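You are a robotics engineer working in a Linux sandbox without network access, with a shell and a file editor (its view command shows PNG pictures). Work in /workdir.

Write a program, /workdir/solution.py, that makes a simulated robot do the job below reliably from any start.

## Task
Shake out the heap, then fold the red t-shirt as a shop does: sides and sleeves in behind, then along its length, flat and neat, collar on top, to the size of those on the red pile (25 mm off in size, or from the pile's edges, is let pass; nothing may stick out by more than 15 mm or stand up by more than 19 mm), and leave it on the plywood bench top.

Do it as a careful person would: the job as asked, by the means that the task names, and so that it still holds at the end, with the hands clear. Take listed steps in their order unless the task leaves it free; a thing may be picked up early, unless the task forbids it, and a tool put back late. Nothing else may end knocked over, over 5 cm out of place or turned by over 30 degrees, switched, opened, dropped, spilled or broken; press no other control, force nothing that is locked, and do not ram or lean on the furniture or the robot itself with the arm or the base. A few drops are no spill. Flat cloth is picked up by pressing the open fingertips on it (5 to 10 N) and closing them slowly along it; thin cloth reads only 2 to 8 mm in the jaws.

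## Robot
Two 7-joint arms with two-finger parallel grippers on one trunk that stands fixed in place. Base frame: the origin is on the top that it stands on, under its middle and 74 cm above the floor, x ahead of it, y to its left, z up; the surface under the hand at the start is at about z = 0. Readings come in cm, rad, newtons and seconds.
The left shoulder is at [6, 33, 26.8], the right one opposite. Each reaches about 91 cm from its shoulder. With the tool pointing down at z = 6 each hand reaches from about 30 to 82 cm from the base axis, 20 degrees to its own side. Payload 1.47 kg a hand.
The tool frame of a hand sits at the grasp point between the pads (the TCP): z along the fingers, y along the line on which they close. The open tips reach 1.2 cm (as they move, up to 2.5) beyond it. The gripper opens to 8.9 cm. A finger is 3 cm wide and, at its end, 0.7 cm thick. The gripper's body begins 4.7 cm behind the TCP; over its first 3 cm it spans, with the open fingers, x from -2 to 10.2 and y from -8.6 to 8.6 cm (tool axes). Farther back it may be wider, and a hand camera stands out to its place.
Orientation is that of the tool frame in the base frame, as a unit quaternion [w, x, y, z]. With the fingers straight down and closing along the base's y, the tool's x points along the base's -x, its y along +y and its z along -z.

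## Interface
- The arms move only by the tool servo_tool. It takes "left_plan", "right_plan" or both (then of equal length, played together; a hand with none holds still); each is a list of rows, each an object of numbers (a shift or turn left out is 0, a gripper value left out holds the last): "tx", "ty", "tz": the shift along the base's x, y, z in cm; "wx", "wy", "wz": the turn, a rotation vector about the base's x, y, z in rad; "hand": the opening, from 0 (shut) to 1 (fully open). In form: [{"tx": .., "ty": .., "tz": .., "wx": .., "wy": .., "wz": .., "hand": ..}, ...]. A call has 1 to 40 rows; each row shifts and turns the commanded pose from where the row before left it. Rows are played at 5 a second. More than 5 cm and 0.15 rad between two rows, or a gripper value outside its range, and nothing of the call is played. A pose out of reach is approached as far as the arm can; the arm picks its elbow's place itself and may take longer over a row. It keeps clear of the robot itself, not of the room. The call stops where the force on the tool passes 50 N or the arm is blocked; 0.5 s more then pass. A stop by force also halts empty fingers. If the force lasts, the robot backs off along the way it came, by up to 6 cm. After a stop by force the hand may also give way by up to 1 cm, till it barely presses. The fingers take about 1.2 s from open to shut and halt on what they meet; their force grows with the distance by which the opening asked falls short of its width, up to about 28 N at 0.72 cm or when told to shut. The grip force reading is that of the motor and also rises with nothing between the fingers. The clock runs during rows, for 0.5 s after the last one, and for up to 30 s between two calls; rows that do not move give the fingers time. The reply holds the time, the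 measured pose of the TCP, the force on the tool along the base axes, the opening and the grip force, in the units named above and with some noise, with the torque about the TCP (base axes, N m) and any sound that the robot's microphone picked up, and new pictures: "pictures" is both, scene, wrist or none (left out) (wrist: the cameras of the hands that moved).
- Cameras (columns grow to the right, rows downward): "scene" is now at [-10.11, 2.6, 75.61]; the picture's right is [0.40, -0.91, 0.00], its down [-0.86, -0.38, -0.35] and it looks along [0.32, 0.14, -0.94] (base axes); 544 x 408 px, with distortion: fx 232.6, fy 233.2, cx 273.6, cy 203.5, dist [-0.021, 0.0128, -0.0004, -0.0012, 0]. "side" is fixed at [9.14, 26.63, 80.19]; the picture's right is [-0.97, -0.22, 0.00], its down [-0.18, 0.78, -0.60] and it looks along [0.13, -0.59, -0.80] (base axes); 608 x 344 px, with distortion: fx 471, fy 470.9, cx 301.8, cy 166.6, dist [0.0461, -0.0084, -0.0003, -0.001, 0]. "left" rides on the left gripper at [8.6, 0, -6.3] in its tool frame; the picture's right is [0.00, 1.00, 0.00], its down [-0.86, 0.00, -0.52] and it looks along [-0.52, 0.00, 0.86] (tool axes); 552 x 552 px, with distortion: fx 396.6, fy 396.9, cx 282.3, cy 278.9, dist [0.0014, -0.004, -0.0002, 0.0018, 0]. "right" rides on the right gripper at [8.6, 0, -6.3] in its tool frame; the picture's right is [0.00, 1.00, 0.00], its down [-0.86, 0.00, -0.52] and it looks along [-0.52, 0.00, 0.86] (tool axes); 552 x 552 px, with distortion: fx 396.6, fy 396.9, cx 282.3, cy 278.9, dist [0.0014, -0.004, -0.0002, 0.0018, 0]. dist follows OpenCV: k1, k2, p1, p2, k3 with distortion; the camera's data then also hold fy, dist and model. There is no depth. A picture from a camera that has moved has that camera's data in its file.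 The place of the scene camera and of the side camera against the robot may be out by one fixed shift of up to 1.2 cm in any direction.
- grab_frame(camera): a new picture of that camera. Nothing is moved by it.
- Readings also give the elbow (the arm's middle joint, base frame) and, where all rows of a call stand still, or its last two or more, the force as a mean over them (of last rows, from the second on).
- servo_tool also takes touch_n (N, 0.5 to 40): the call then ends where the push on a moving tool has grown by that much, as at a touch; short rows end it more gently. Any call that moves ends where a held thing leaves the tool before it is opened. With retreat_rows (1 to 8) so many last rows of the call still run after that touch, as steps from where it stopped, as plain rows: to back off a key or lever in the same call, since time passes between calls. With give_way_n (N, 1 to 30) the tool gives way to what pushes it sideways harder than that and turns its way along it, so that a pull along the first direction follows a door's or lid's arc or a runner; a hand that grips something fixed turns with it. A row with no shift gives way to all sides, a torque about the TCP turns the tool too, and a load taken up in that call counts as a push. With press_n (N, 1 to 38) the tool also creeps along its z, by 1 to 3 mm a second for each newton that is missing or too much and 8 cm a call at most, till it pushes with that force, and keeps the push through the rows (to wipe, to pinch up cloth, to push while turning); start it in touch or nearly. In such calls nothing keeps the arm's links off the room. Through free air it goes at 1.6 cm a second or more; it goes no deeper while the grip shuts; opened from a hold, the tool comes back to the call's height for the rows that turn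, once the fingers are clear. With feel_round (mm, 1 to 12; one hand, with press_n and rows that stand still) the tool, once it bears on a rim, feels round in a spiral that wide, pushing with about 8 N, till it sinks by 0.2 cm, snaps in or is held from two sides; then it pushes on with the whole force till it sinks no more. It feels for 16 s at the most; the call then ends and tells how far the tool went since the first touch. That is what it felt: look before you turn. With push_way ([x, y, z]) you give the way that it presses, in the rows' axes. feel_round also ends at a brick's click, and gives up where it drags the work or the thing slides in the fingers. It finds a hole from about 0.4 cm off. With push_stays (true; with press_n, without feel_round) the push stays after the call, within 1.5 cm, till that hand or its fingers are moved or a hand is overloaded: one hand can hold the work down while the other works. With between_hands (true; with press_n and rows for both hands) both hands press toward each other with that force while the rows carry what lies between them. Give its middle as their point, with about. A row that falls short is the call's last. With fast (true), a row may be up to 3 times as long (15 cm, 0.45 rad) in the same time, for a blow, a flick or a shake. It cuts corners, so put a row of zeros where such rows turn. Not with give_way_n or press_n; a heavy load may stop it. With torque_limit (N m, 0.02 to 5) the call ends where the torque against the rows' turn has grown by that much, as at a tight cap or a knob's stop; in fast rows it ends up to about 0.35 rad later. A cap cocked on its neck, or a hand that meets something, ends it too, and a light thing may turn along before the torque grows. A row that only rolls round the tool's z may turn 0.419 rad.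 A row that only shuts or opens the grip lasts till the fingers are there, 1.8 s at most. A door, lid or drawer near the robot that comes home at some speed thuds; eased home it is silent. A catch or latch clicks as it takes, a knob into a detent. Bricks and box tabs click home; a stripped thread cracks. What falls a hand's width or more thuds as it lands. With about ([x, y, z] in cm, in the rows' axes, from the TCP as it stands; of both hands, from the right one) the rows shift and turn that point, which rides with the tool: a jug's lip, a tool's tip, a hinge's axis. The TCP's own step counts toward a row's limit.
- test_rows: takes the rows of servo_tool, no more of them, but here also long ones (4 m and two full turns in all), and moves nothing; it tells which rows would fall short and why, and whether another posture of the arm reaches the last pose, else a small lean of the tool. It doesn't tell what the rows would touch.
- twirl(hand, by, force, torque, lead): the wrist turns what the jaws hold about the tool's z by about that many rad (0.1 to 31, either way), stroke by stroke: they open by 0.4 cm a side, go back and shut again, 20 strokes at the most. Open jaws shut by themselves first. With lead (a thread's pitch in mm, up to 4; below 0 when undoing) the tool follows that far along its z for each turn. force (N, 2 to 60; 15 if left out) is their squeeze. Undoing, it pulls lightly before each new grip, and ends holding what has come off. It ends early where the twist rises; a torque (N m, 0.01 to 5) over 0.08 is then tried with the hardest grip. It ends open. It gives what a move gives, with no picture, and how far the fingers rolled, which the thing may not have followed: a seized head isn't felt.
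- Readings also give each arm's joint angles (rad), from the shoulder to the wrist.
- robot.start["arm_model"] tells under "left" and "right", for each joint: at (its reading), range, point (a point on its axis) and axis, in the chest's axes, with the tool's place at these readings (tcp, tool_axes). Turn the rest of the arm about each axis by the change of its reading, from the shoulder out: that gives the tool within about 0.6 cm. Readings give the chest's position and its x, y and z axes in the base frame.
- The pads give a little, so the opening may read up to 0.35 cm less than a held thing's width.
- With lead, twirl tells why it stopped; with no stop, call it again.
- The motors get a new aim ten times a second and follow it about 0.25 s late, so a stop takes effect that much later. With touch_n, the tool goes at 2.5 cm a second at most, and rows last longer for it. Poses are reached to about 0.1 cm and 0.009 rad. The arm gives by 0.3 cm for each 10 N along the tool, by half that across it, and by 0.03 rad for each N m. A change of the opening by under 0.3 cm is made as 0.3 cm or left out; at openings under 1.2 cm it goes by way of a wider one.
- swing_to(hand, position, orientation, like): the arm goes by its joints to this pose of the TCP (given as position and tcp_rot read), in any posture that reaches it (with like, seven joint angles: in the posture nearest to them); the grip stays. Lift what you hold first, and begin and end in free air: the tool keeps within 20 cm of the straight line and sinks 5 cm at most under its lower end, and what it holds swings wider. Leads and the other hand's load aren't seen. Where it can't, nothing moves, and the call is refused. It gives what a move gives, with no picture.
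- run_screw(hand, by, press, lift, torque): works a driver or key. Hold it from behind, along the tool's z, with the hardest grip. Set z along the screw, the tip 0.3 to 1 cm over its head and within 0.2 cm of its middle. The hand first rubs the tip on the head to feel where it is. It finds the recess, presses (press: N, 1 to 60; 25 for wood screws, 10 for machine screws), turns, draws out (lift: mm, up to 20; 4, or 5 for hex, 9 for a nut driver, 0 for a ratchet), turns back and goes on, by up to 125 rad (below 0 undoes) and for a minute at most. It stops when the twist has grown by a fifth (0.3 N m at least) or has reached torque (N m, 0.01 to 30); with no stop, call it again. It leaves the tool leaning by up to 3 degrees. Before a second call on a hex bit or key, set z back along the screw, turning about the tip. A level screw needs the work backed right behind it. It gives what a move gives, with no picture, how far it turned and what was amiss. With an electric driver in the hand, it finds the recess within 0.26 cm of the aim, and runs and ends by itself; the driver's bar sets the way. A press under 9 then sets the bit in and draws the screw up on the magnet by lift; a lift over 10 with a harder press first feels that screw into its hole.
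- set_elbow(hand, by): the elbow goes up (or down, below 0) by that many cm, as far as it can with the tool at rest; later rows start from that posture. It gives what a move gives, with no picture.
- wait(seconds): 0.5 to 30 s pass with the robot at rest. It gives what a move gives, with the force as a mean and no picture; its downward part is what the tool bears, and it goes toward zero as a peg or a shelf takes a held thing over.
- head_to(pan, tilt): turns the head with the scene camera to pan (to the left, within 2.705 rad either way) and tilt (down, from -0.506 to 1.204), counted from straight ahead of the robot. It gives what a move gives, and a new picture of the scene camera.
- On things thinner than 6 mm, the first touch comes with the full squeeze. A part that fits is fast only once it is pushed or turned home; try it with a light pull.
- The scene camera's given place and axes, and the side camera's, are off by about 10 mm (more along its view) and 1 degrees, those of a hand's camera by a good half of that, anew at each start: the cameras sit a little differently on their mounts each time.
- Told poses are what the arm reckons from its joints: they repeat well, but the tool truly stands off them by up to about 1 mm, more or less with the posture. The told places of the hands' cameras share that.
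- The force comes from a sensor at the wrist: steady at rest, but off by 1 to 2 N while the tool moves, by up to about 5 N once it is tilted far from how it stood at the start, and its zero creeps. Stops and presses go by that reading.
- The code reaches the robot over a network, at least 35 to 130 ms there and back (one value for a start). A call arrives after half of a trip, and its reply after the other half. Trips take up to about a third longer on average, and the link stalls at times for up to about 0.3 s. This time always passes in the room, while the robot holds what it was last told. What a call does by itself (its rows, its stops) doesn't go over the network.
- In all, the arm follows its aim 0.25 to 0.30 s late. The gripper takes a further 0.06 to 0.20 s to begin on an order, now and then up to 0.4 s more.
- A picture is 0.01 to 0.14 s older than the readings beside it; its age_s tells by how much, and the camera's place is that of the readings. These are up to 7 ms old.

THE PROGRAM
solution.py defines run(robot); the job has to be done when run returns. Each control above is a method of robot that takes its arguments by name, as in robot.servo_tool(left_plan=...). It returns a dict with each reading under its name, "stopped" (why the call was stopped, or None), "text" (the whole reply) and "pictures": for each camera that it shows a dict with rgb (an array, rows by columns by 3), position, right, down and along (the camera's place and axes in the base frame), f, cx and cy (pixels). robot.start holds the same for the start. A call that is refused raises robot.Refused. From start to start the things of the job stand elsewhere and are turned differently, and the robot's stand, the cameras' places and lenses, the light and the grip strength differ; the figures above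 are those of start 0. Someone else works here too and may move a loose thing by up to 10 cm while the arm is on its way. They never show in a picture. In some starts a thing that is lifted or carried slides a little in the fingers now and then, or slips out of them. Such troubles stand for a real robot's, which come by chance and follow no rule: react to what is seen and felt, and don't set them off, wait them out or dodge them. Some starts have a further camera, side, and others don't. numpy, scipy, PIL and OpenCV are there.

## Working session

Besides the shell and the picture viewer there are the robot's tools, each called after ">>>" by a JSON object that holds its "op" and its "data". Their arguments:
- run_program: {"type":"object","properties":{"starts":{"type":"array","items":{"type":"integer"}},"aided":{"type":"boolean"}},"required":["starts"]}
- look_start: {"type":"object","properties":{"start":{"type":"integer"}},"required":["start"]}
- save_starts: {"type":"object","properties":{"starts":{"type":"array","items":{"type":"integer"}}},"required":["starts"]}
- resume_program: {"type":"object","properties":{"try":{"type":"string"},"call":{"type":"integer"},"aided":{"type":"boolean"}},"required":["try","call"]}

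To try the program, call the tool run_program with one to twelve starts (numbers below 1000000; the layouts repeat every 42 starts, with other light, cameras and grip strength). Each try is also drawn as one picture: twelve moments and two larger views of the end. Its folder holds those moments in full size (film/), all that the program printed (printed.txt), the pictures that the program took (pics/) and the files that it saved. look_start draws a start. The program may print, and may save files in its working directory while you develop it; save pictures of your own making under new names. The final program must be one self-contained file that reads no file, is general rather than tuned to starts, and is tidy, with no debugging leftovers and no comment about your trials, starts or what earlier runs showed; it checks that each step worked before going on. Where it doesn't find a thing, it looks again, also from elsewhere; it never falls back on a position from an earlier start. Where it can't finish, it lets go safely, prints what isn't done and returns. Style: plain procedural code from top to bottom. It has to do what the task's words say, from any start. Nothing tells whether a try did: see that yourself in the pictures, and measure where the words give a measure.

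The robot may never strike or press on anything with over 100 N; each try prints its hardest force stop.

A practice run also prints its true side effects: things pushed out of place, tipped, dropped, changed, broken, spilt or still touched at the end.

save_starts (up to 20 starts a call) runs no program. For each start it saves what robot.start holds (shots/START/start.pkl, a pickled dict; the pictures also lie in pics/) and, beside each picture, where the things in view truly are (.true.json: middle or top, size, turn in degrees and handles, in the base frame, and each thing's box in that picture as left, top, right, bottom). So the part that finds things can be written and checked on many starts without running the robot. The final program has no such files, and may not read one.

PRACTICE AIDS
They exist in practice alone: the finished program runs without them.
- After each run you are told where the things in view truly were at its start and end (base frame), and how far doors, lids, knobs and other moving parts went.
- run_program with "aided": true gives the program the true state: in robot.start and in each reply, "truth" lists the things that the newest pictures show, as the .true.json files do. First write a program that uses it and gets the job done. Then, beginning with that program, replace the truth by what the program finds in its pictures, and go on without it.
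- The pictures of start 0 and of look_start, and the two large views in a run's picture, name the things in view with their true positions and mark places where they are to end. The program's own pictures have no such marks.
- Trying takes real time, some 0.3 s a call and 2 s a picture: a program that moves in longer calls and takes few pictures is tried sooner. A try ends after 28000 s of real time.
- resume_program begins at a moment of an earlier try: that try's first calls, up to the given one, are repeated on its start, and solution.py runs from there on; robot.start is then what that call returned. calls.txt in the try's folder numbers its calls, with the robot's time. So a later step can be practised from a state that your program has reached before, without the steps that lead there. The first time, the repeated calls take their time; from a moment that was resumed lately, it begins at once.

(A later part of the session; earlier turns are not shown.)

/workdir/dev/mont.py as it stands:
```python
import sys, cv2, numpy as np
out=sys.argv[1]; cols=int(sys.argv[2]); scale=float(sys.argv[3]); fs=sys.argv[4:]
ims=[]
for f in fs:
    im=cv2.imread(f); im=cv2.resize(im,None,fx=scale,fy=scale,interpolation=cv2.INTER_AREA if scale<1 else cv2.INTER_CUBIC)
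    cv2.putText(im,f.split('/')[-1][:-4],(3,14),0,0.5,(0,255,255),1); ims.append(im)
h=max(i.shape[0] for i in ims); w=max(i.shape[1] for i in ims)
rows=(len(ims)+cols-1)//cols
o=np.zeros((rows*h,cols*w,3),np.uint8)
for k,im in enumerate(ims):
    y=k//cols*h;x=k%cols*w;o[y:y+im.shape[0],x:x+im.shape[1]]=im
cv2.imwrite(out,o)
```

>>> {"op": "run_program", "data": {"starts": [0,1,15,17,21,28,6,11,19,23,25,39], "aided": true}}

```text
start 0: the program crashed; ended at 17 s after 8 calls; force stops 0; side effects: none; picture: runs/008_start0/film.png
truly, at the start (base frame, cm): plywood bench top top [34.0, -22.0, 0.0], turned -90.0 degrees; red t-shirt middle [18.6, -5.4, 4.6], its own corners (two of the hem, then the upper outer ends) [[8.8, -1.1, 0.2], [12.0, -3.0, 0.2], [9.0, -9.3, 3.0], [9.1, -8.0, 0.4]], the middle of its top edge [24.5, -7.5, 7.9], 13% lying open; washing basket middle [46.3, 27.1, 4.3], turned 151.0 degrees
truly, at the end (base frame, cm): plywood bench top top [34.0, -22.0, 0.0], turned -90.0 degrees; red t-shirt middle [18.6, -5.4, 4.6], its own corners (two of the hem, then the upper outer ends) [[8.8, -1.1, 0.2], [12.0, -3.0, 0.2], [9.0, -9.3, 3.0], [9.1, -8.0, 0.4]], the middle of its top edge [24.5, -7.5, 7.9], 13% lying open; washing basket middle [46.3, 27.1, 4.3], turned 151.0 degrees
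Traceback (most recent call last):
  File "solution.py", line 302, in run
    c, pc = np.array(b['centre'][:2]), np.array(p['centre'][:2])
                                                ~^^^^^^^^^^
TypeError: 'NoneType' object is not subscriptable

start 1: the program ran to its end; ended at 64 s after 26 calls; force stops 0; side effects: none; picture: runs/008_start1/film.png
truly, at the start (base frame, cm): plywood bench top top [34.0, -27.0, 0.0], turned -90.0 degrees; red t-shirt middle [18.7, -10.4, 4.6], its own corners (two of the hem, then the upper outer ends) [[8.8, -6.1, 0.2], [12.0, -8.0, 0.2], [9.0, -14.3, 3.0], [9.1, -13.0, 0.4]], the middle of its top edge [24.5, -12.5, 7.9], 13% lying open; folded red t-shirt middle [21.9, -69.8, 3.7], turned -84.0 degrees; folded red t-shirt middle [23.3, -68.7, 1.7], turned -87.0 degrees; shirt board middle [22.5, -69.4, 0.4], turned -85.0 degrees; washing basket middle [34.3, 27.9, 4.3], turned -176.0 degrees
truly, at the end (base frame, cm): plywood bench top top [34.0, -27.0, 0.0], turned -90.0 degrees; red t-shirt middle [18.7, -10.4, 4.6], its own corners (two of the hem, then the upper outer ends) [[8.8, -6.1, 0.2], [12.0, -8.0, 0.2], [9.0, -14.3, 3.0], [9.1, -13.0, 0.4]], the middle of its top edge [24.5, -12.5, 7.9], 13% lying open; washing basket middle [34.1, 28.2, 4.3], turned -176.0 degrees

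start 15: the program ran to its end; ended at 57 s after 26 calls; force stops 0; side effects: none; picture: runs/008_start15/film.png
truly, at the start (base frame, cm): plywood bench top top [34.0, -27.0, 0.0], turned -90.0 degrees; red t-shirt middle [19.6, -12.5, 4.1], its own corners (two of the hem, then the upper outer ends) [[29.1, -11.2, 0.9], [18.8, -14.7, 0.1], [28.2, -1.8, 0.8], [27.1, -18.9, 0.1]], the middle of its top edge [9.0, -9.1, 0.4], 12% lying open; washing basket middle [45.0, 17.1, 4.3], turned 175.0 degrees; folded red t-shirt middle [18.6, -59.4, 3.7], turned -102.0 degrees; folded red t-shirt middle [20.1, -59.1, 1.7], turned -104.0 degrees; shirt board middle [19.3, -59.2, 0.4], turned -103.0 degrees
truly, at the end (base frame, cm): plywood bench top top [34.0, -27.0, 0.0], turned -90.0 degrees; red t-shirt middle [19.6, -12.5, 4.1], its own corners (two of the hem, then the upper outer ends) [[29.1, -11.2, 0.9], [18.8, -14.7, 0.1], [28.2, -1.8, 0.8], [27.1, -18.9, 0.1]], the middle of its top edge [9.0, -9.1, 0.4], 12% lying open; washing basket middle [45.1, 17.3, 4.3], turned 175.0 degrees

start 17: the program ran to its end; ended at 62 s after 26 calls; force stops 0; side effects: none; picture: runs/008_start17/film.png
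truly, at the start (base frame, cm): plywood bench top top [29.0, -27.0, 0.0], turned -90.0 degrees; red t-shirt middle [14.4, -11.6, 4.6], its own corners (two of the hem, then the upper outer ends) [[24.2, -15.9, 0.2], [21.0, -14.0, 0.2], [24.0, -7.7, 3.0], [23.9, -9.0, 0.4]], the middle of its top edge [8.6, -9.5, 7.9], 12% lying open; folded red t-shirt middle [12.8, -60.3, 3.7], turned -105.0 degrees; folded red t-shirt middle [14.2, -59.6, 1.7], turned -108.0 degrees; washing basket middle [36.0, 19.2, 4.3], turned 177.0 degrees; shirt board middle [13.5, -60.1, 0.4], turned -107.0 degrees
truly, at the end (base frame, cm): plywood bench top top [29.0, -27.0, 0.0], turned -90.0 degrees; red t-shirt middle [14.4, -11.6, 4.6], its own corners (two of the hem, then the upper outer ends) [[24.2, -15.9, 0.2], [21.0, -14.0, 0.2], [24.0, -7.7, 3.0], [23.9, -9.0, 0.4]], the middle of its top edge [8.6, -9.5, 7.9], 12% lying open; washing basket middle [36.1, 19.6, 4.3], turned 177.0 degrees

start 21: the program ran to its end; ended at 60 s after 26 calls; force stops 0; side effects: none; picture: runs/008_start21/film.png
truly, at the start (base frame, cm): plywood bench top top [34.0, -27.0, 0.0], turned -90.0 degrees; red t-shirt middle [19.6, -12.5, 4.1], its own corners (two of the hem, then the upper outer ends) [[29.1, -11.2, 0.9], [18.8, -14.7, 0.1], [28.2, -1.8, 0.8], [27.2, -18.9, 0.1]], the middle of its top edge [9.0, -9.1, 0.4], 12% lying open; washing basket middle [48.5, 15.9, 4.3], turned -169.0 degrees; folded red t-shirt middle [16.2, -67.5, 3.7], turned -85.0 degrees; folded red t-shirt middle [17.7, -66.6, 1.7], turned -88.0 degrees; shirt board middle [16.8, -67.1, 0.4], turned -87.0 degrees
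truly, at the end (base frame, cm): plywood bench top top [34.0, -27.0, 0.0], turned -90.0 degrees; red t-shirt middle [19.6, -12.5, 4.1], its own corners (two of the hem, then the upper outer ends) [[29.1, -11.2, 0.9], [18.8, -14.7, 0.1], [28.2, -1.8, 0.8], [27.2, -18.9, 0.1]], the middle of its top edge [9.0, -9.1, 0.4], 12% lying open; washing basket middle [48.2, 16.1, 4.3], turned -169.0 degrees

start 28: the program ran to its end; ended at 63 s after 26 calls; force stops 0; side effects: none; picture: runs/008_start28/film.png
truly, at the start (base frame, cm): plywood bench top top [34.0, -27.0, 0.0], turned -90.0 degrees; red t-shirt middle [19.6, -12.5, 4.1], its own corners (two of the hem, then the upper outer ends) [[29.1, -11.2, 0.9], [18.8, -14.7, 0.1], [28.2, -1.8, 0.8], [27.2, -18.9, 0.1]], the middle of its top edge [9.0, -9.1, 0.4], 12% lying open; folded red t-shirt middle [22.0, -66.1, 3.7], turned -78.0 degrees; folded red t-shirt middle [23.3, -64.8, 1.7], turned -80.0 degrees; shirt board middle [22.6, -65.6, 0.4], turned -79.0 degrees; washing basket middle [29.1, 22.4, 4.3], turned 171.0 degrees
truly, at the end (base frame, cm): plywood bench top top [34.0, -27.0, 0.0], turned -90.0 degrees; red t-shirt middle [19.6, -12.5, 4.1], its own corners (two of the hem, then the upper outer ends) [[29.1, -11.2, 0.9], [18.8, -14.7, 0.1], [28.2, -1.8, 0.8], [27.2, -18.9, 0.1]], the middle of its top edge [9.0, -9.1, 0.4], 12% lying open; washing basket middle [29.2, 22.7, 4.3], turned 171.0 degrees

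start 6: the program crashed; ended at 19 s after 9 calls; force stops 0; side effects: none; picture: runs/008_start6/film.png
truly, at the start (base frame, cm): plywood bench top top [21.0, -8.0, 0.0], turned 90.0 degrees; red t-shirt middle [36.3, -24.6, 4.6], its own corners (two of the hem, then the upper outer ends) [[46.2, -28.9, 0.2], [43.0, -27.0, 0.2], [46.0, -20.7, 3.0], [45.9, -22.1, 0.4]], the middle of its top edge [30.5, -22.5, 7.9], 13% lying open; washing basket middle [28.5, -57.2, 4.3], turned 29.0 degrees; folded red t-shirt middle [37.3, 22.5, 3.7], turned 94.0 degrees; folded red t-shirt middle [35.8, 21.6, 1.7], turned 92.0 degrees; shirt board middle [36.7, 22.1, 0.4], turned 93.0 degrees
truly, at the end (base frame, cm): plywood bench top top [21.0, -8.0, 0.0], turned 90.0 degrees; red t-shirt middle [36.3, -24.6, 4.6], its own corners (two of the hem, then the upper outer ends) [[46.2, -28.9, 0.2], [43.0, -27.0, 0.2], [46.0, -20.7, 3.0], [45.9, -22.1, 0.4]], the middle of its top edge [30.5, -22.5, 7.9], 13% lying open; washing basket middle [28.5, -57.2, 4.3], turned 29.0 degrees; folded red t-shirt middle [37.3, 22.5, 3.7], turned 94.0 degrees
Traceback (most recent call last):
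  File "solution.py", line 306, in run
    move(robot, {near: view_pose(near, at_height(c + [0, dy], z), at_height(c, 5)), OTHER[near]: view_pose(OTHER[near], at_height(pc + [6, 1.5 * dy], 55), at_height(pc, 5))}, pictures='wrist')
    ~~~~^^^^^^^^^^^^^^^^^^^^^^^^^^^^^^^^^^^^^^^^^^^^^^^^^^^^^^^^^^^^^^^^^^^^^^^^^^^^^^^^^^^^^^^^^^^^^^^^^^^^^^^^^^^^^^^^^^^^^^^^^^^^^^^^^^^^^^^^^^^^^^^^^^^^^^^^^^^^^^^^^^^^^^^^^^^^^^^^^^^^^^^^
  File "solution.py", line 226, in move
    raise Mishap("a move was " + NOW["stopped"].split(";")[0])
<run_path>.Mishap: a move was stopped in row 5 (right hand): the arm was blocked (forearm on something outside)

start 11: the program ran to its end; ended at 59 s after 26 calls; force stops 0; side effects: none; picture: runs/008_start11/film.png
truly, at the start (base frame, cm): plywood bench top top [21.0, 22.0, 0.0], turned 90.0 degrees; red t-shirt middle [36.4, 5.4, 4.6], its own corners (two of the hem, then the upper outer ends) [[46.2, 1.1, 0.2], [43.0, 3.0, 0.2], [46.0, 9.3, 3.0], [45.9, 7.9, 0.4]], the middle of its top edge [30.5, 7.5, 7.9], 13% lying open; folded red t-shirt middle [32.1, 62.0, 3.7], turned 89.0 degrees; washing basket middle [30.0, -20.6, 4.3], turned 12.0 degrees; folded red t-shirt middle [30.4, 61.7, 1.7], turned 87.0 degrees; shirt board middle [31.5, 61.6, 0.4], turned 88.0 degrees
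truly, at the end (base frame, cm): plywood bench top top [21.0, 22.0, 0.0], turned 90.0 degrees; red t-shirt middle [36.4, 5.4, 4.6], its own corners (two of the hem, then the upper outer ends) [[46.2, 1.1, 0.2], [43.0, 3.0, 0.2], [46.0, 9.3, 3.0], [45.9, 7.9, 0.4]], the middle of its top edge [30.5, 7.5, 7.9], 13% lying open; washing basket middle [30.2, -20.9, 4.3], turned 12.0 degrees

start 19: the program crashed; ended at 21 s after 10 calls; force stops 0; side effects: none; picture: runs/008_start19/film.png
truly, at the start (base frame, cm): plywood bench top top [21.0, 22.0, 0.0], turned 90.0 degrees; red t-shirt middle [35.4, 7.5, 4.1], its own corners (two of the hem, then the upper outer ends) [[25.9, 6.2, 0.9], [36.2, 9.7, 0.1], [26.8, -3.2, 0.8], [27.9, 13.9, 0.1]], the middle of its top edge [46.0, 4.0, 0.4], 12% lying open; folded red t-shirt middle [31.8, 62.8, 3.7], turned 75.0 degrees; folded red t-shirt middle [30.4, 62.2, 1.7], turned 72.0 degrees; shirt board middle [31.1, 62.6, 0.4], turned 73.0 degrees; washing basket middle [30.4, -28.5, 4.3], turned 20.0 degrees
truly, at the end (base frame, cm): plywood bench top top [21.0, 22.0, 0.0], turned 90.0 degrees; red t-shirt middle [35.4, 7.5, 4.1], its own corners (two of the hem, then the upper outer ends) [[25.9, 6.2, 0.9], [36.2, 9.7, 0.1], [26.8, -3.2, 0.8], [27.9, 13.9, 0.1]], the middle of its top edge [46.0, 4.0, 0.4], 12% lying open; washing basket middle [30.4, -28.5, 4.3], turned 20.0 degrees; folded red t-shirt middle [31.8, 62.8, 3.7], turned 75.0 degrees
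Traceback (most recent call last):
  File "solution.py", line 306, in run
    move(robot, {near: view_pose(near, at_height(c + [0, dy], z), at_height(c, 5)), OTHER[near]: view_pose(OTHER[near], at_height(pc + [6, 1.5 * dy], 55), at_height(pc, 5))}, pictures='wrist')
    ~~~~^^^^^^^^^^^^^^^^^^^^^^^^^^^^^^^^^^^^^^^^^^^^^^^^^^^^^^^^^^^^^^^^^^^^^^^^^^^^^^^^^^^^^^^^^^^^^^^^^^^^^^^^^^^^^^^^^^^^^^^^^^^^^^^^^^^^^^^^^^^^^^^^^^^^^^^^^^^^^^^^^^^^^^^^^^^^^^^^^^^^^^^^
  File "solution.py", line 226, in move
    raise Mishap("a move was " + NOW["stopped"].split(";")[0])
<run_path>.Mishap: a move was stopped in row 4 (right hand): the arm was blocked (upper arm on something outside)

start 23: the program crashed; ended at 18 s after 9 calls; force stops 0; side effects: none; picture: runs/008_start23/film.png
truly, at the start (base frame, cm): plywood bench top top [21.0, -18.0, 0.0], turned 90.0 degrees; red t-shirt middle [35.4, -32.5, 4.1], its own corners (two of the hem, then the upper outer ends) [[25.9, -33.8, 0.9], [36.2, -30.3, 0.1], [26.7, -43.2, 0.8], [27.9, -26.1, 0.1]], the middle of its top edge [46.0, -36.0, 0.4], 12% lying open; washing basket middle [27.4, -63.3, 4.3], turned -25.0 degrees; folded red t-shirt middle [36.7, 21.9, 3.7], turned 106.0 degrees; folded red t-shirt middle [35.6, 21.0, 1.7], turned 103.0 degrees; shirt board middle [36.2, 21.4, 0.4], turned 105.0 degrees
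truly, at the end (base frame, cm): plywood bench top top [21.0, -18.0, 0.0], turned 90.0 degrees; red t-shirt middle [35.4, -32.5, 4.1], its own corners (two of the hem, then the upper outer ends) [[25.9, -33.8, 0.9], [36.2, -30.3, 0.1], [26.7, -43.2, 0.8], [27.9, -26.1, 0.1]], the middle of its top edge [46.0, -36.0, 0.4], 12% lying open
Traceback (most recent call last):
  File "solution.py", line 306, in run
    move(robot, {near: view_pose(near, at_height(c + [0, dy], z), at_height(c, 5)), OTHER[near]: view_pose(OTHER[near], at_height(pc + [6, 1.5 * dy], 55), at_height(pc, 5))}, pictures='wrist')
    ~~~~^^^^^^^^^^^^^^^^^^^^^^^^^^^^^^^^^^^^^^^^^^^^^^^^^^^^^^^^^^^^^^^^^^^^^^^^^^^^^^^^^^^^^^^^^^^^^^^^^^^^^^^^^^^^^^^^^^^^^^^^^^^^^^^^^^^^^^^^^^^^^^^^^^^^^^^^^^^^^^^^^^^^^^^^^^^^^^^^^^^^^^^^
  File "solution.py", line 226, in move
    raise Mishap("a move was " + NOW["stopped"].split(";")[0])
<run_path>.Mishap: a move was stopped in row 2 (left hand): the arm was blocked (forearm on something outside)

start 25: the program crashed; ended at 19 s after 9 calls; force stops 0; side effects: none; picture: runs/008_start25/film.png
truly, at the start (base frame, cm): plywood bench top top [21.0, 2.0, 0.0], turned 90.0 degrees; red t-shirt middle [36.6, -15.5, 4.1], its own corners (two of the hem, then the upper outer ends) [[46.1, -14.2, 0.9], [35.8, -17.7, 0.1], [45.2, -4.8, 0.8], [44.1, -21.9, 0.1]], the middle of its top edge [26.0, -12.1, 0.4], 12% lying open; washing basket middle [30.7, -53.6, 4.3], turned -4.0 degrees
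truly, at the end (base frame, cm): plywood bench top top [21.0, 2.0, 0.0], turned 90.0 degrees; red t-shirt middle [36.6, -15.5, 4.1], its own corners (two of the hem, then the upper outer ends) [[46.1, -14.2, 0.9], [35.8, -17.7, 0.1], [45.2, -4.8, 0.8], [44.1, -21.9, 0.1]], the middle of its top edge [26.0, -12.1, 0.4], 12% lying open; washing basket middle [30.7, -53.6, 4.3], turned -4.0 degrees; folded red t-shirt middle [38.2, 33.6, 3.7], turned 90.0 degrees
Traceback (most recent call last):
  File "solution.py", line 306, in run
    move(robot, {near: view_pose(near, at_height(c + [0, dy], z), at_height(c, 5)), OTHER[near]: view_pose(OTHER[near], at_height(pc + [6, 1.5 * dy], 55), at_height(pc, 5))}, pictures='wrist')
    ~~~~^^^^^^^^^^^^^^^^^^^^^^^^^^^^^^^^^^^^^^^^^^^^^^^^^^^^^^^^^^^^^^^^^^^^^^^^^^^^^^^^^^^^^^^^^^^^^^^^^^^^^^^^^^^^^^^^^^^^^^^^^^^^^^^^^^^^^^^^^^^^^^^^^^^^^^^^^^^^^^^^^^^^^^^^^^^^^^^^^^^^^^^^
  File "solution.py", line 226, in move
    raise Mishap("a move was " + NOW["stopped"].split(";")[0])
<run_path>.Mishap: a move was stopped in row 4 (right hand): the arm was blocked (upper arm on something outside)

start 39: the program crashed; ended at 19 s after 9 calls; force stops 0; side effects: pressed on wally- with the arm or base; picture: runs/008_start39/film.png
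truly, at the start (base frame, cm): plywood bench top top [21.0, -8.0, 0.0], turned 90.0 degrees; red t-shirt middle [35.4, -22.5, 4.1], its own corners (two of the hem, then the upper outer ends) [[25.9, -23.8, 0.9], [36.2, -20.3, 0.1], [26.8, -33.2, 0.8], [27.9, -16.1, 0.1]], the middle of its top edge [46.0, -25.9, 0.4], 12% lying open; washing basket middle [26.0, -59.7, 4.3], turned 10.0 degrees; folded red t-shirt middle [37.6, 31.5, 3.7], turned 88.0 degrees; folded red t-shirt middle [35.9, 31.5, 1.7], turned 86.0 degrees
truly, at the end (base frame, cm): plywood bench top top [21.0, -8.0, 0.0], turned 90.0 degrees; red t-shirt middle [35.4, -22.5, 4.1], its own corners (two of the hem, then the upper outer ends) [[25.9, -23.8, 0.9], [36.2, -20.3, 0.1], [26.8, -33.2, 0.8], [27.9, -16.1, 0.1]], the middle of its top edge [46.0, -25.9, 0.4], 12% lying open; washing basket middle [26.0, -59.7, 4.3], turned 10.0 degrees; folded red t-shirt middle [37.6, 31.5, 3.7], turned 88.0 degrees
Traceback (most recent call last):
  File "solution.py", line 306, in run
    move(robot, {near: view_pose(near, at_height(c + [0, dy], z), at_height(c, 5)), OTHER[near]: view_pose(OTHER[near], at_height(pc + [6, 1.5 * dy], 55), at_height(pc, 5))}, pictures='wrist')
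    ~~~~^^^^^^^^^^^^^^^^^^^^^^^^^^^^^^^^^^^^^^^^^^^^^^^^^^^^^^^^^^^^^^^^^^^^^^^^^^^^^^^^^^^^^^^^^^^^^^^^^^^^^^^^^^^^^^^^^^^^^^^^^^^^^^^^^^^^^^^^^^^^^^^^^^^^^^^^^^^^^^^^^^^^^^^^^^^^^^^^^^^^^^^^
  File "solution.py", line 226, in move
    raise Mishap("a move was " + NOW["stopped"].split(";")[0])
<run_path>.Mishap: a move was stopped in row 5 (right hand): the arm was blocked (forearm on something outside)
```

```bash
cd /workdir; for s in 6 23 39 19; do echo == $s; grep -v "  T \|  B \|^{" runs/008_start$s/log.txt | cut -c1-150 | tail -n +4; done; echo; grep -v "  T \|^{" runs/008_start1/log.txt | cut -c1-150 | tail -42
```

```text
== 6
#1 [    3] 3.5 swing_to unwind  
    l [42.01, 31.03, 34.02] F [0.0, 0.0, -0.1] w 8.88/0.0 q [0.0, -0.4, 0.0, 2.1, 0.0, 1.4, -0.0] el [-1, 33, 56]
#2 [    7] 7.1 swing_to unwind  
    r [42.04, -31.03, 33.96] F [-0.1, 0.1, 0.4] w 8.88/0.0 q [0.0, -0.4, 0.0, 2.1, -0.0, 1.4, -0.0] el [-1, -33, 56]
#3 [   10] 8.6 4rows survey_views  
    l [34.46, 26.03, 46.2] F [0.3, -0.4, 0.1] w 0.0/1.6 q [0.4, -0.8, -0.3, 2.1, 0.3, 1.5, -1.1] el [-9, 40, 51]
    r [34.47, -26.03, 46.3] F [0.6, 0.3, 0.2] w 0.0/10.3 q [0.4, -0.8, -0.3, 2.1, 0.3, 1.5, -1.1] el [-9, -40, 52]
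#4 [   14] 10.0 4rows survey_views  
    l [34.45, 40.79, 49.07] F [0.5, 0.1, 0.1] w 0.0/17.2 q [0.7, -0.4, -0.6, 1.5, -0.3, 2.1, -2.2] el [2, 40, 55]
    r [28.17, -41.78, 49.07] F [0.1, 0.4, -0.1] w 0.0/17.7 q [0.3, -0.8, -0.3, 1.9, -0.2, 1.9, -1.3] el [-11, -39, 50]
#5 [   16] 11.1 2rows survey_views  
    l [44.56, 42.61, 51.63] F [0.3, 0.3, 0.7] w 0.0/17.6 q [0.7, 0.1, -0.7, 1.1, -0.5, 2.1, -2.6] el [14, 31, 55]
    r [35.37, -42.65, 51.69] F [0.1, -0.2, 0.2] w 0.0/16.8 q [0.1, -0.7, -0.0, 1.9, -0.5, 1.6, -0.8] el [-8, -34, 53]
#6 [   20] 13.0 5rows survey_views  
    l [47.41, 27.96, 47.46] F [0.1, 0.0, 0.0] w 0.0/16.7 q [0.7, -0.6, -0.5, 1.9, -0.0, 1.2, -1.3] el [-1, 42, 54]
    r [47.32, -27.96, 47.42] F [-0.1, -0.2, 0.1] w 0.0/16.6 q [0.5, -0.5, -0.4, 2.0, 0.1, 1.2, -1.4] el [-2, -39, 55]
#7 [   23] 14.4 head_to   
#8 [   26] 16.3 head_to   
#9 [   31] 18.9 5rows  stopped in row 5 (right hand): the arm was blocked (forearm on something outside); the commanded pose is now the measured one 
    l [43.15, 32.0, 46.35] F [0.1, -0.1, 0.2] w 0.0/17.4 q [0.7, -0.5, -0.7, 1.8, 0.1, 1.6, -1.4] el [0, 43, 54]
    r [34.58, -42.53, 41.26] F [-0.3, 0.3, 0.1] w 0.0/17.1 q [0.1, -0.9, -0.3, 2.3, -0.1, 1.4, -0.9] el [-14, -36, 49]
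== 23
#1 [    4] 3.5 swing_to unwind  
    l [41.99, 30.97, 33.97] F [-0.2, -0.5, 0.2] w 8.87/0.1 q [0.1, -0.4, 0.0, 2.1, 0.0, 1.4, -0.0] el [-1, 33, 56]
#2 [    8] 7.0 swing_to unwind  
    r [42.03, -30.98, 34.01] F [-0.1, -0.1, 0.2] w 8.87/0.0 q [0.0, -0.4, 0.0, 2.1, 0.0, 1.4, -0.0] el [-1, -33, 56]
#3 [   12] 8.4 4rows survey_views  
    l [34.48, 26.02, 46.27] F [-0.2, 0.3, 0.0] w 0.48/1.6 q [0.4, -0.8, -0.3, 2.1, 0.3, 1.5, -1.1] el [-9, 40, 51]
    r [34.52, -26.02, 46.2] F [0.0, -0.2, -0.1] w 0.0/1.5 q [0.4, -0.8, -0.3, 2.1, 0.3, 1.5, -1.1] el [-9, -40, 51]
#4 [   16] 9.8 4rows survey_views  
    l [34.42, 40.81, 49.05] F [-0.2, 0.3, 0.1] w 0.0/18.1 q [0.7, -0.4, -0.6, 1.5, -0.3, 2.1, -2.2] el [2, 40, 55]
    r [28.17, -41.94, 49.12] F [-0.2, -0.2, 0.2] w 0.0/17.8 q [0.3, -0.8, -0.3, 1.9, -0.2, 1.9, -1.2] el [-11, -39, 50]
#5 [   20] 11.6 2rows survey_views  
    l [44.62, 42.61, 51.71] F [0.3, 0.0, 0.0] w 0.0/17.4 q [0.7, 0.1, -0.7, 1.1, -0.5, 2.1, -2.6] el [14, 31, 56]
    r [35.4, -42.51, 51.62] F [0.1, 0.2, 0.1] w 0.0/17.7 q [0.1, -0.7, -0.0, 1.9, -0.5, 1.6, -0.8] el [-8, -34, 53]
#6 [   24] 13.2 5rows survey_views  
    l [47.19, 27.95, 47.38] F [-0.1, -0.1, 0.4] w 0.0/17.3 q [0.7, -0.6, -0.5, 2.0, -0.0, 1.2, -1.3] el [-2, 42, 54]
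    r [47.28, -27.98, 47.55] F [0.0, 0.0, 0.0] w 0.0/17.6 q [0.5, -0.5, -0.4, 1.9, 0.1, 1.2, -1.4] el [-2, -39, 55]
#7 [   27] 14.8 head_to   
#8 [   30] 16.8 head_to   
#9 [   33] 17.7 5rows  stopped in row 2 (left hand): the arm was blocked (forearm on something outside); the commanded pose is now the measured one 
    l [47.13, 28.01, 47.32] F [-0.3, 0.1, 0.2] w 0.0/17.6 q [0.7, -0.6, -0.5, 2.0, -0.0, 1.2, -1.3] el [-2, 42, 54]
    r [46.64, -28.77, 47.19] F [0.6, 1.7, -0.6] w 0.0/18.1 q [0.5, -0.5, -0.4, 2.0, 0.1, 1.2, -1.4] el [-3, -39, 54]
== 39
#1 [    3] 3.5 swing_to unwind  
    l [42.01, 31.08, 33.97] F [0.2, 0.0, -0.2] w 8.88/0.1 q [0.1, -0.4, -0.0, 2.1, 0.0, 1.4, -0.0] el [0, 33, 56]
#2 [    7] 7.1 swing_to unwind  
    r [42.01, -30.96, 34.01] F [0.0, 0.0, 0.3] w 8.88/0.1 q [0.0, -0.4, 0.0, 2.1, 0.0, 1.4, -0.0] el [0, -33, 56]
#3 [   11] 8.5 4rows survey_views  
    l [34.46, 25.98, 46.28] F [-0.1, -0.2, 0.0] w 0.32/1.7 q [0.4, -0.8, -0.3, 2.1, 0.3, 1.5, -1.1] el [-9, 40, 51]
    r [34.53, -26.07, 46.25] F [-0.2, 0.2, -0.1] w 0.0/10.3 q [0.4, -0.8, -0.3, 2.1, 0.3, 1.5, -1.1] el [-9, -40, 51]
#4 [   14] 10.0 4rows survey_views  
    l [34.45, 40.72, 49.05] F [0.5, 0.3, -0.5] w 0.0/22.8 q [0.7, -0.4, -0.6, 1.6, -0.3, 2.1, -2.2] el [2, 40, 55]
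    r [28.18, -41.86, 49.06] F [0.1, 0.1, -0.3] w 0.0/18.4 q [0.3, -0.8, -0.3, 1.9, -0.2, 1.8, -1.2] el [-11, -39, 51]
#5 [   17] 11.3 2rows survey_views  
    l [44.66, 42.57, 51.63] F [0.4, -0.3, 0.1] w 0.0/22.7 q [0.7, 0.1, -0.7, 1.1, -0.5, 2.1, -2.6] el [14, 31, 55]
    r [35.35, -42.54, 51.68] F [0.2, 0.6, -0.1] w 0.0/18.0 q [0.1, -0.7, -0.0, 1.9, -0.5, 1.6, -0.8] el [-8, -34, 53]
#6 [   21] 13.1 5rows survey_views  
    l [47.24, 28.1, 47.48] F [0.0, -0.2, -0.4] w 0.0/22.8 q [0.7, -0.6, -0.5, 2.0, -0.0, 1.2, -1.3] el [-2, 42, 54]
    r [47.27, -28.06, 47.39] F [-0.2, 0.0, -0.2] w 0.0/18.0 q [0.5, -0.5, -0.4, 2.0, 0.1, 1.2, -1.4] el [-2, -39, 55]
#7 [   24] 14.5 head_to   
#8 [   26] 16.4 head_to   
#9 [   30] 19.2 5rows  stopped in row 5 (right hand): the arm was blocked (forearm on something outside); the commanded pose is now the measured one 
    l [44.5, 37.27, 46.38] F [-0.2, -0.1, -0.2] w 0.0/22.5 q [0.7, -0.5, -0.8, 1.7, 0.1, 1.6, -1.5] el [1, 42, 55]
    r [34.26, -42.75, 41.59] F [-0.4, 0.5, -0.3] w 0.0/17.3 q [0.1, -0.9, -0.3, 2.3, -0.1, 1.4, -1.0] el [-14, -36, 49]
== 19
#1 [    3] 3.5 swing_to unwind  
    r [41.97, -31.04, 34.04] F [0.0, -0.1, 0.1] w 8.89/0.0 q [0.0, -0.4, 0.0, 2.1, 0.0, 1.4, -0.0] el [-1, -33, 56]
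#2 [    7] 7.6 swing_to unwind  
    l [41.97, 31.0, 33.94] F [-0.2, 0.2, -0.3] w 8.89/0.0 q [0.1, -0.4, -0.0, 2.1, -0.0, 1.4, -0.0] el [-1, 33, 56]
#3 [   11] 9.0 4rows survey_views  
    l [34.51, 26.07, 46.28] F [-0.5, -0.2, -0.2] w 0.11/1.4 q [0.4, -0.8, -0.3, 2.1, 0.3, 1.5, -1.1] el [-9, 40, 51]
    r [34.52, -26.0, 46.27] F [0.3, -1.5, 0.1] w 0.76/1.4 q [0.4, -0.8, -0.3, 2.1, 0.3, 1.5, -1.1] el [-9, -40, 51]
#4 [   15] 10.4 4rows survey_views  
    l [34.5, 40.7, 49.09] F [0.3, -0.1, -0.1] w 0.0/21.2 q [0.7, -0.4, -0.6, 1.5, -0.3, 2.1, -2.2] el [2, 40, 55]
    r [28.21, -41.87, 49.02] F [-0.4, -0.1, 0.2] w 0.0/22.7 q [0.3, -0.8, -0.3, 1.9, -0.2, 1.8, -1.2] el [-11, -39, 50]
#5 [   18] 11.7 2rows survey_views  
    l [44.65, 42.58, 51.58] F [0.4, 0.4, -0.2] w 0.0/20.9 q [0.7, 0.1, -0.7, 1.1, -0.5, 2.1, -2.6] el [14, 31, 55]
    r [35.41, -42.55, 51.61] F [-1.1, 0.5, 0.6] w 0.0/23.3 q [0.1, -0.7, -0.0, 1.9, -0.5, 1.6, -0.8] el [-8, -34, 53]
#6 [   22] 13.4 5rows survey_views  
    l [47.17, 28.13, 47.55] F [-0.1, -0.5, 0.1] w 0.0/21.0 q [0.7, -0.6, -0.5, 2.0, -0.0, 1.2, -1.3] el [-2, 42, 54]
    r [47.29, -28.0, 47.55] F [-0.7, -1.2, 0.4] w 0.0/22.5 q [0.5, -0.5, -0.4, 2.0, 0.1, 1.2, -1.4] el [-2, -39, 55]
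#7 [   24] 14.6 head_to   
#8 [   26] 16.5 head_to   
#9 [   31] 19.3 7rows   
    l [30.34, 66.85, 47.48] F [-0.3, -0.5, 0.1] w 0.0/21.0 q [0.0, -0.3, -0.8, 1.6, -0.1, 1.7, -0.3] el [1, 37, 56]
    r [32.02, -29.8, 37.36] F [0.1, -0.1, -0.1] w 0.0/22.9 q [0.5, -0.7, -0.3, 2.2, -0.0, 1.7, -1.6] el [-6, -42, 52]
#10 [   35] 21.5 4rows  stopped in row 4 (right hand): the arm was blocked (upper arm on something outside); the commanded pose is now the measured on
    l [30.08, 58.78, 46.97] F [0.0, -0.3, -0.3] w 0.0/21.3 q [-0.0, -0.6, -0.5, 1.9, -0.3, 1.6, -0.1] el [-8, 35, 53]
    r [30.39, -33.43, 35.98] F [0.0, -0.6, -0.1] w 0.0/23.0 q [0.3, -0.9, -0.3, 2.4, 0.0, 1.6, -1.2] el [-13, -40, 49]

    r [23.04, -73.39, 47.48] F [-0.2, -0.2, 0.0] w 0.0/19.0 q [-0.1, -0.2, -1.0, 1.4, 0.0, 1.7, -0.6] el [4, -37, 56]
#11 [   41] 25.1 6rows   
    l [35.97, 40.05, 57.99] F [-0.2, -0.3, -0.2] w 0.0/15.5 q [0.1, -0.2, -0.3, 1.1, -0.1, 2.2, 0.1] el [6, 34, 57]
    r [36.09, -40.07, 57.99] F [0.0, -0.2, -0.1] w 0.0/18.7 q [0.0, -0.2, -0.2, 1.1, -0.0, 2.2, 0.1] el [6, -34, 57]
  option 1 1 0.12712707282862157
  option 1 -1 0.2393344343630069
  option -1 1 26.99715568610117
  option -1 -1 27.140790905899575
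#12 [   44] 28.1 8rows   
    r [35.08, 16.97, 26.52] F [-0.3, 0.0, -0.3] w 5.04/0.1 q [0.6, 0.4, 0.6, 1.5, -0.2, 1.3, 1.1] el [18, -22, 52]
#13 [   47] 30.1 6rows   
    r [35.04, 16.92, 6.44] F [-0.2, 0.1, -0.2] w 5.01/0.0 q [0.6, 0.6, 0.5, 1.8, -0.4, 0.9, 1.2] el [21, -19, 48]
#14 [   49] 32.5 1rows   
    r [35.06, 16.91, 6.47] F [0.09, -0.12, 0.19] w 0.39/21.6 q [0.6, 0.6, 0.5, 1.8, -0.4, 0.9, 1.2] el [21, -19, 48]
#15 [   55] 35.1 10rows   
    r [52.66, 16.97, 13.96] F [0.44, -0.02, -2.3] w 0.39/21.2 q [0.6, 0.9, 0.4, 1.0, -0.3, 1.3, 0.9] el [26, -16, 41]
    B [51.8, 28.3, 11.5] -176.0 tilt 1
#16 [   67] 41.7 30rows   
    r [23.97, -79.67, 12.02] F [-0.4, 0.0, -2.2] w 0.39/21.7 q [-1.1, 0.2, -0.1, 2.1, 0.0, 0.8, -1.3] el [11, -44, 54]
    B [23.2, -68.3, 9.7] -176.0 tilt 0
#17 [   70] 43.1 4rows  stopped in row 4 (right hand): the force on the tool changed by as much as was asked; the commanded pose now lies on the row's
    r [24.04, -79.63, 11.11] F [0.0, 0.1, -2.1] w 0.39/20.6 q [-1.1, 0.3, -0.1, 2.1, 0.0, 0.8, -1.3] el [11, -44, 54]
#18 [   72] 44.7 1rows   
    r [24.03, -79.6, 11.09] F [-0.05, 0.13, 0.01] w 5.01/0.0 q [-1.1, 0.3, -0.1, 2.1, 0.0, 0.8, -1.3] el [11, -44, 54]
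#19 [   73] 46.5 2rows   
    r [23.99, -79.63, 26.02] F [-0.2, -0.2, 0.3] w 5.01/0.0 q [-1.1, 0.1, -0.1, 1.9, 0.0, 1.2, -1.3] el [9, -40, 56]
#20 [   75] 47.9 3rows   
    r [21.89, -68.69, 47.38] F [-0.2, -0.1, 0.6] w 5.01/0.1 q [-1.1, -0.3, -0.2, 1.6, 0.1, 1.7, -1.2] el [4, -31, 57]
    B [23.3, -68.3, 8.9] -176.0 tilt 0
#21 [   78] 50.7 7rows   
    r [24.08, -79.66, 11.09] F [-0.3, -0.2, 0.2] w 5.01/0.1 q [-1.1, 0.3, -0.1, 2.1, 0.0, 0.8, -1.3] el [11, -44, 54]
#22 [   80] 52.5 1rows   
    r [24.08, -79.68, 11.13] F [-0.22, -0.04, 0.55] w 0.39/21.3 q [-1.1, 0.3, -0.1, 2.1, 0.0, 0.8, -1.3] el [11, -44, 54]
#23 [   89] 60.3 36rows   
    r [35.0, 16.92, 7.26] F [-0.4, 0.0, -2.0] w 0.39/21.6 q [0.6, 0.6, 0.5, 1.8, -0.3, 0.9, 1.2] el [21, -19, 48]
#24 [   92] 61.6 4rows  stopped in row 4 (right hand): the force on the tool changed by as much as was asked; the commanded pose now lies on the row's
    r [35.05, 16.93, 6.5] F [0.0, -0.1, -1.2] w 0.39/21.6 q [0.6, 0.6, 0.5, 1.8, -0.4, 0.8, 1.2] el [21, -19, 48]
#25 [   94] 63.0 1rows   
    r [35.06, 16.94, 6.5] F [-0.15, -0.09, 0.02] w 5.01/0.1 q [0.6, 0.6, 0.5, 1.8, -0.4, 0.9, 1.2] el [21, -19, 48]
#26 [   97] 64.2 3rows   
    r [35.12, 16.91, 26.43] F [-0.5, -0.4, 0.0] w 5.01/0.0 q [0.6, 0.4, 0.5, 1.5, -0.2, 1.3, 1.1] el [17, -22, 52]
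    B [34.1, 28.2, 4.3] -176.0 tilt 0
```

```bash
cd /workdir; python3 dev/mont.py dev/t.png 4 0.6 runs/008_start1/pics/00[3-6]_{left,right}.png runs/008_start11/pics/00[3-6]_{left,right}.png
```

```text
(no output)
```

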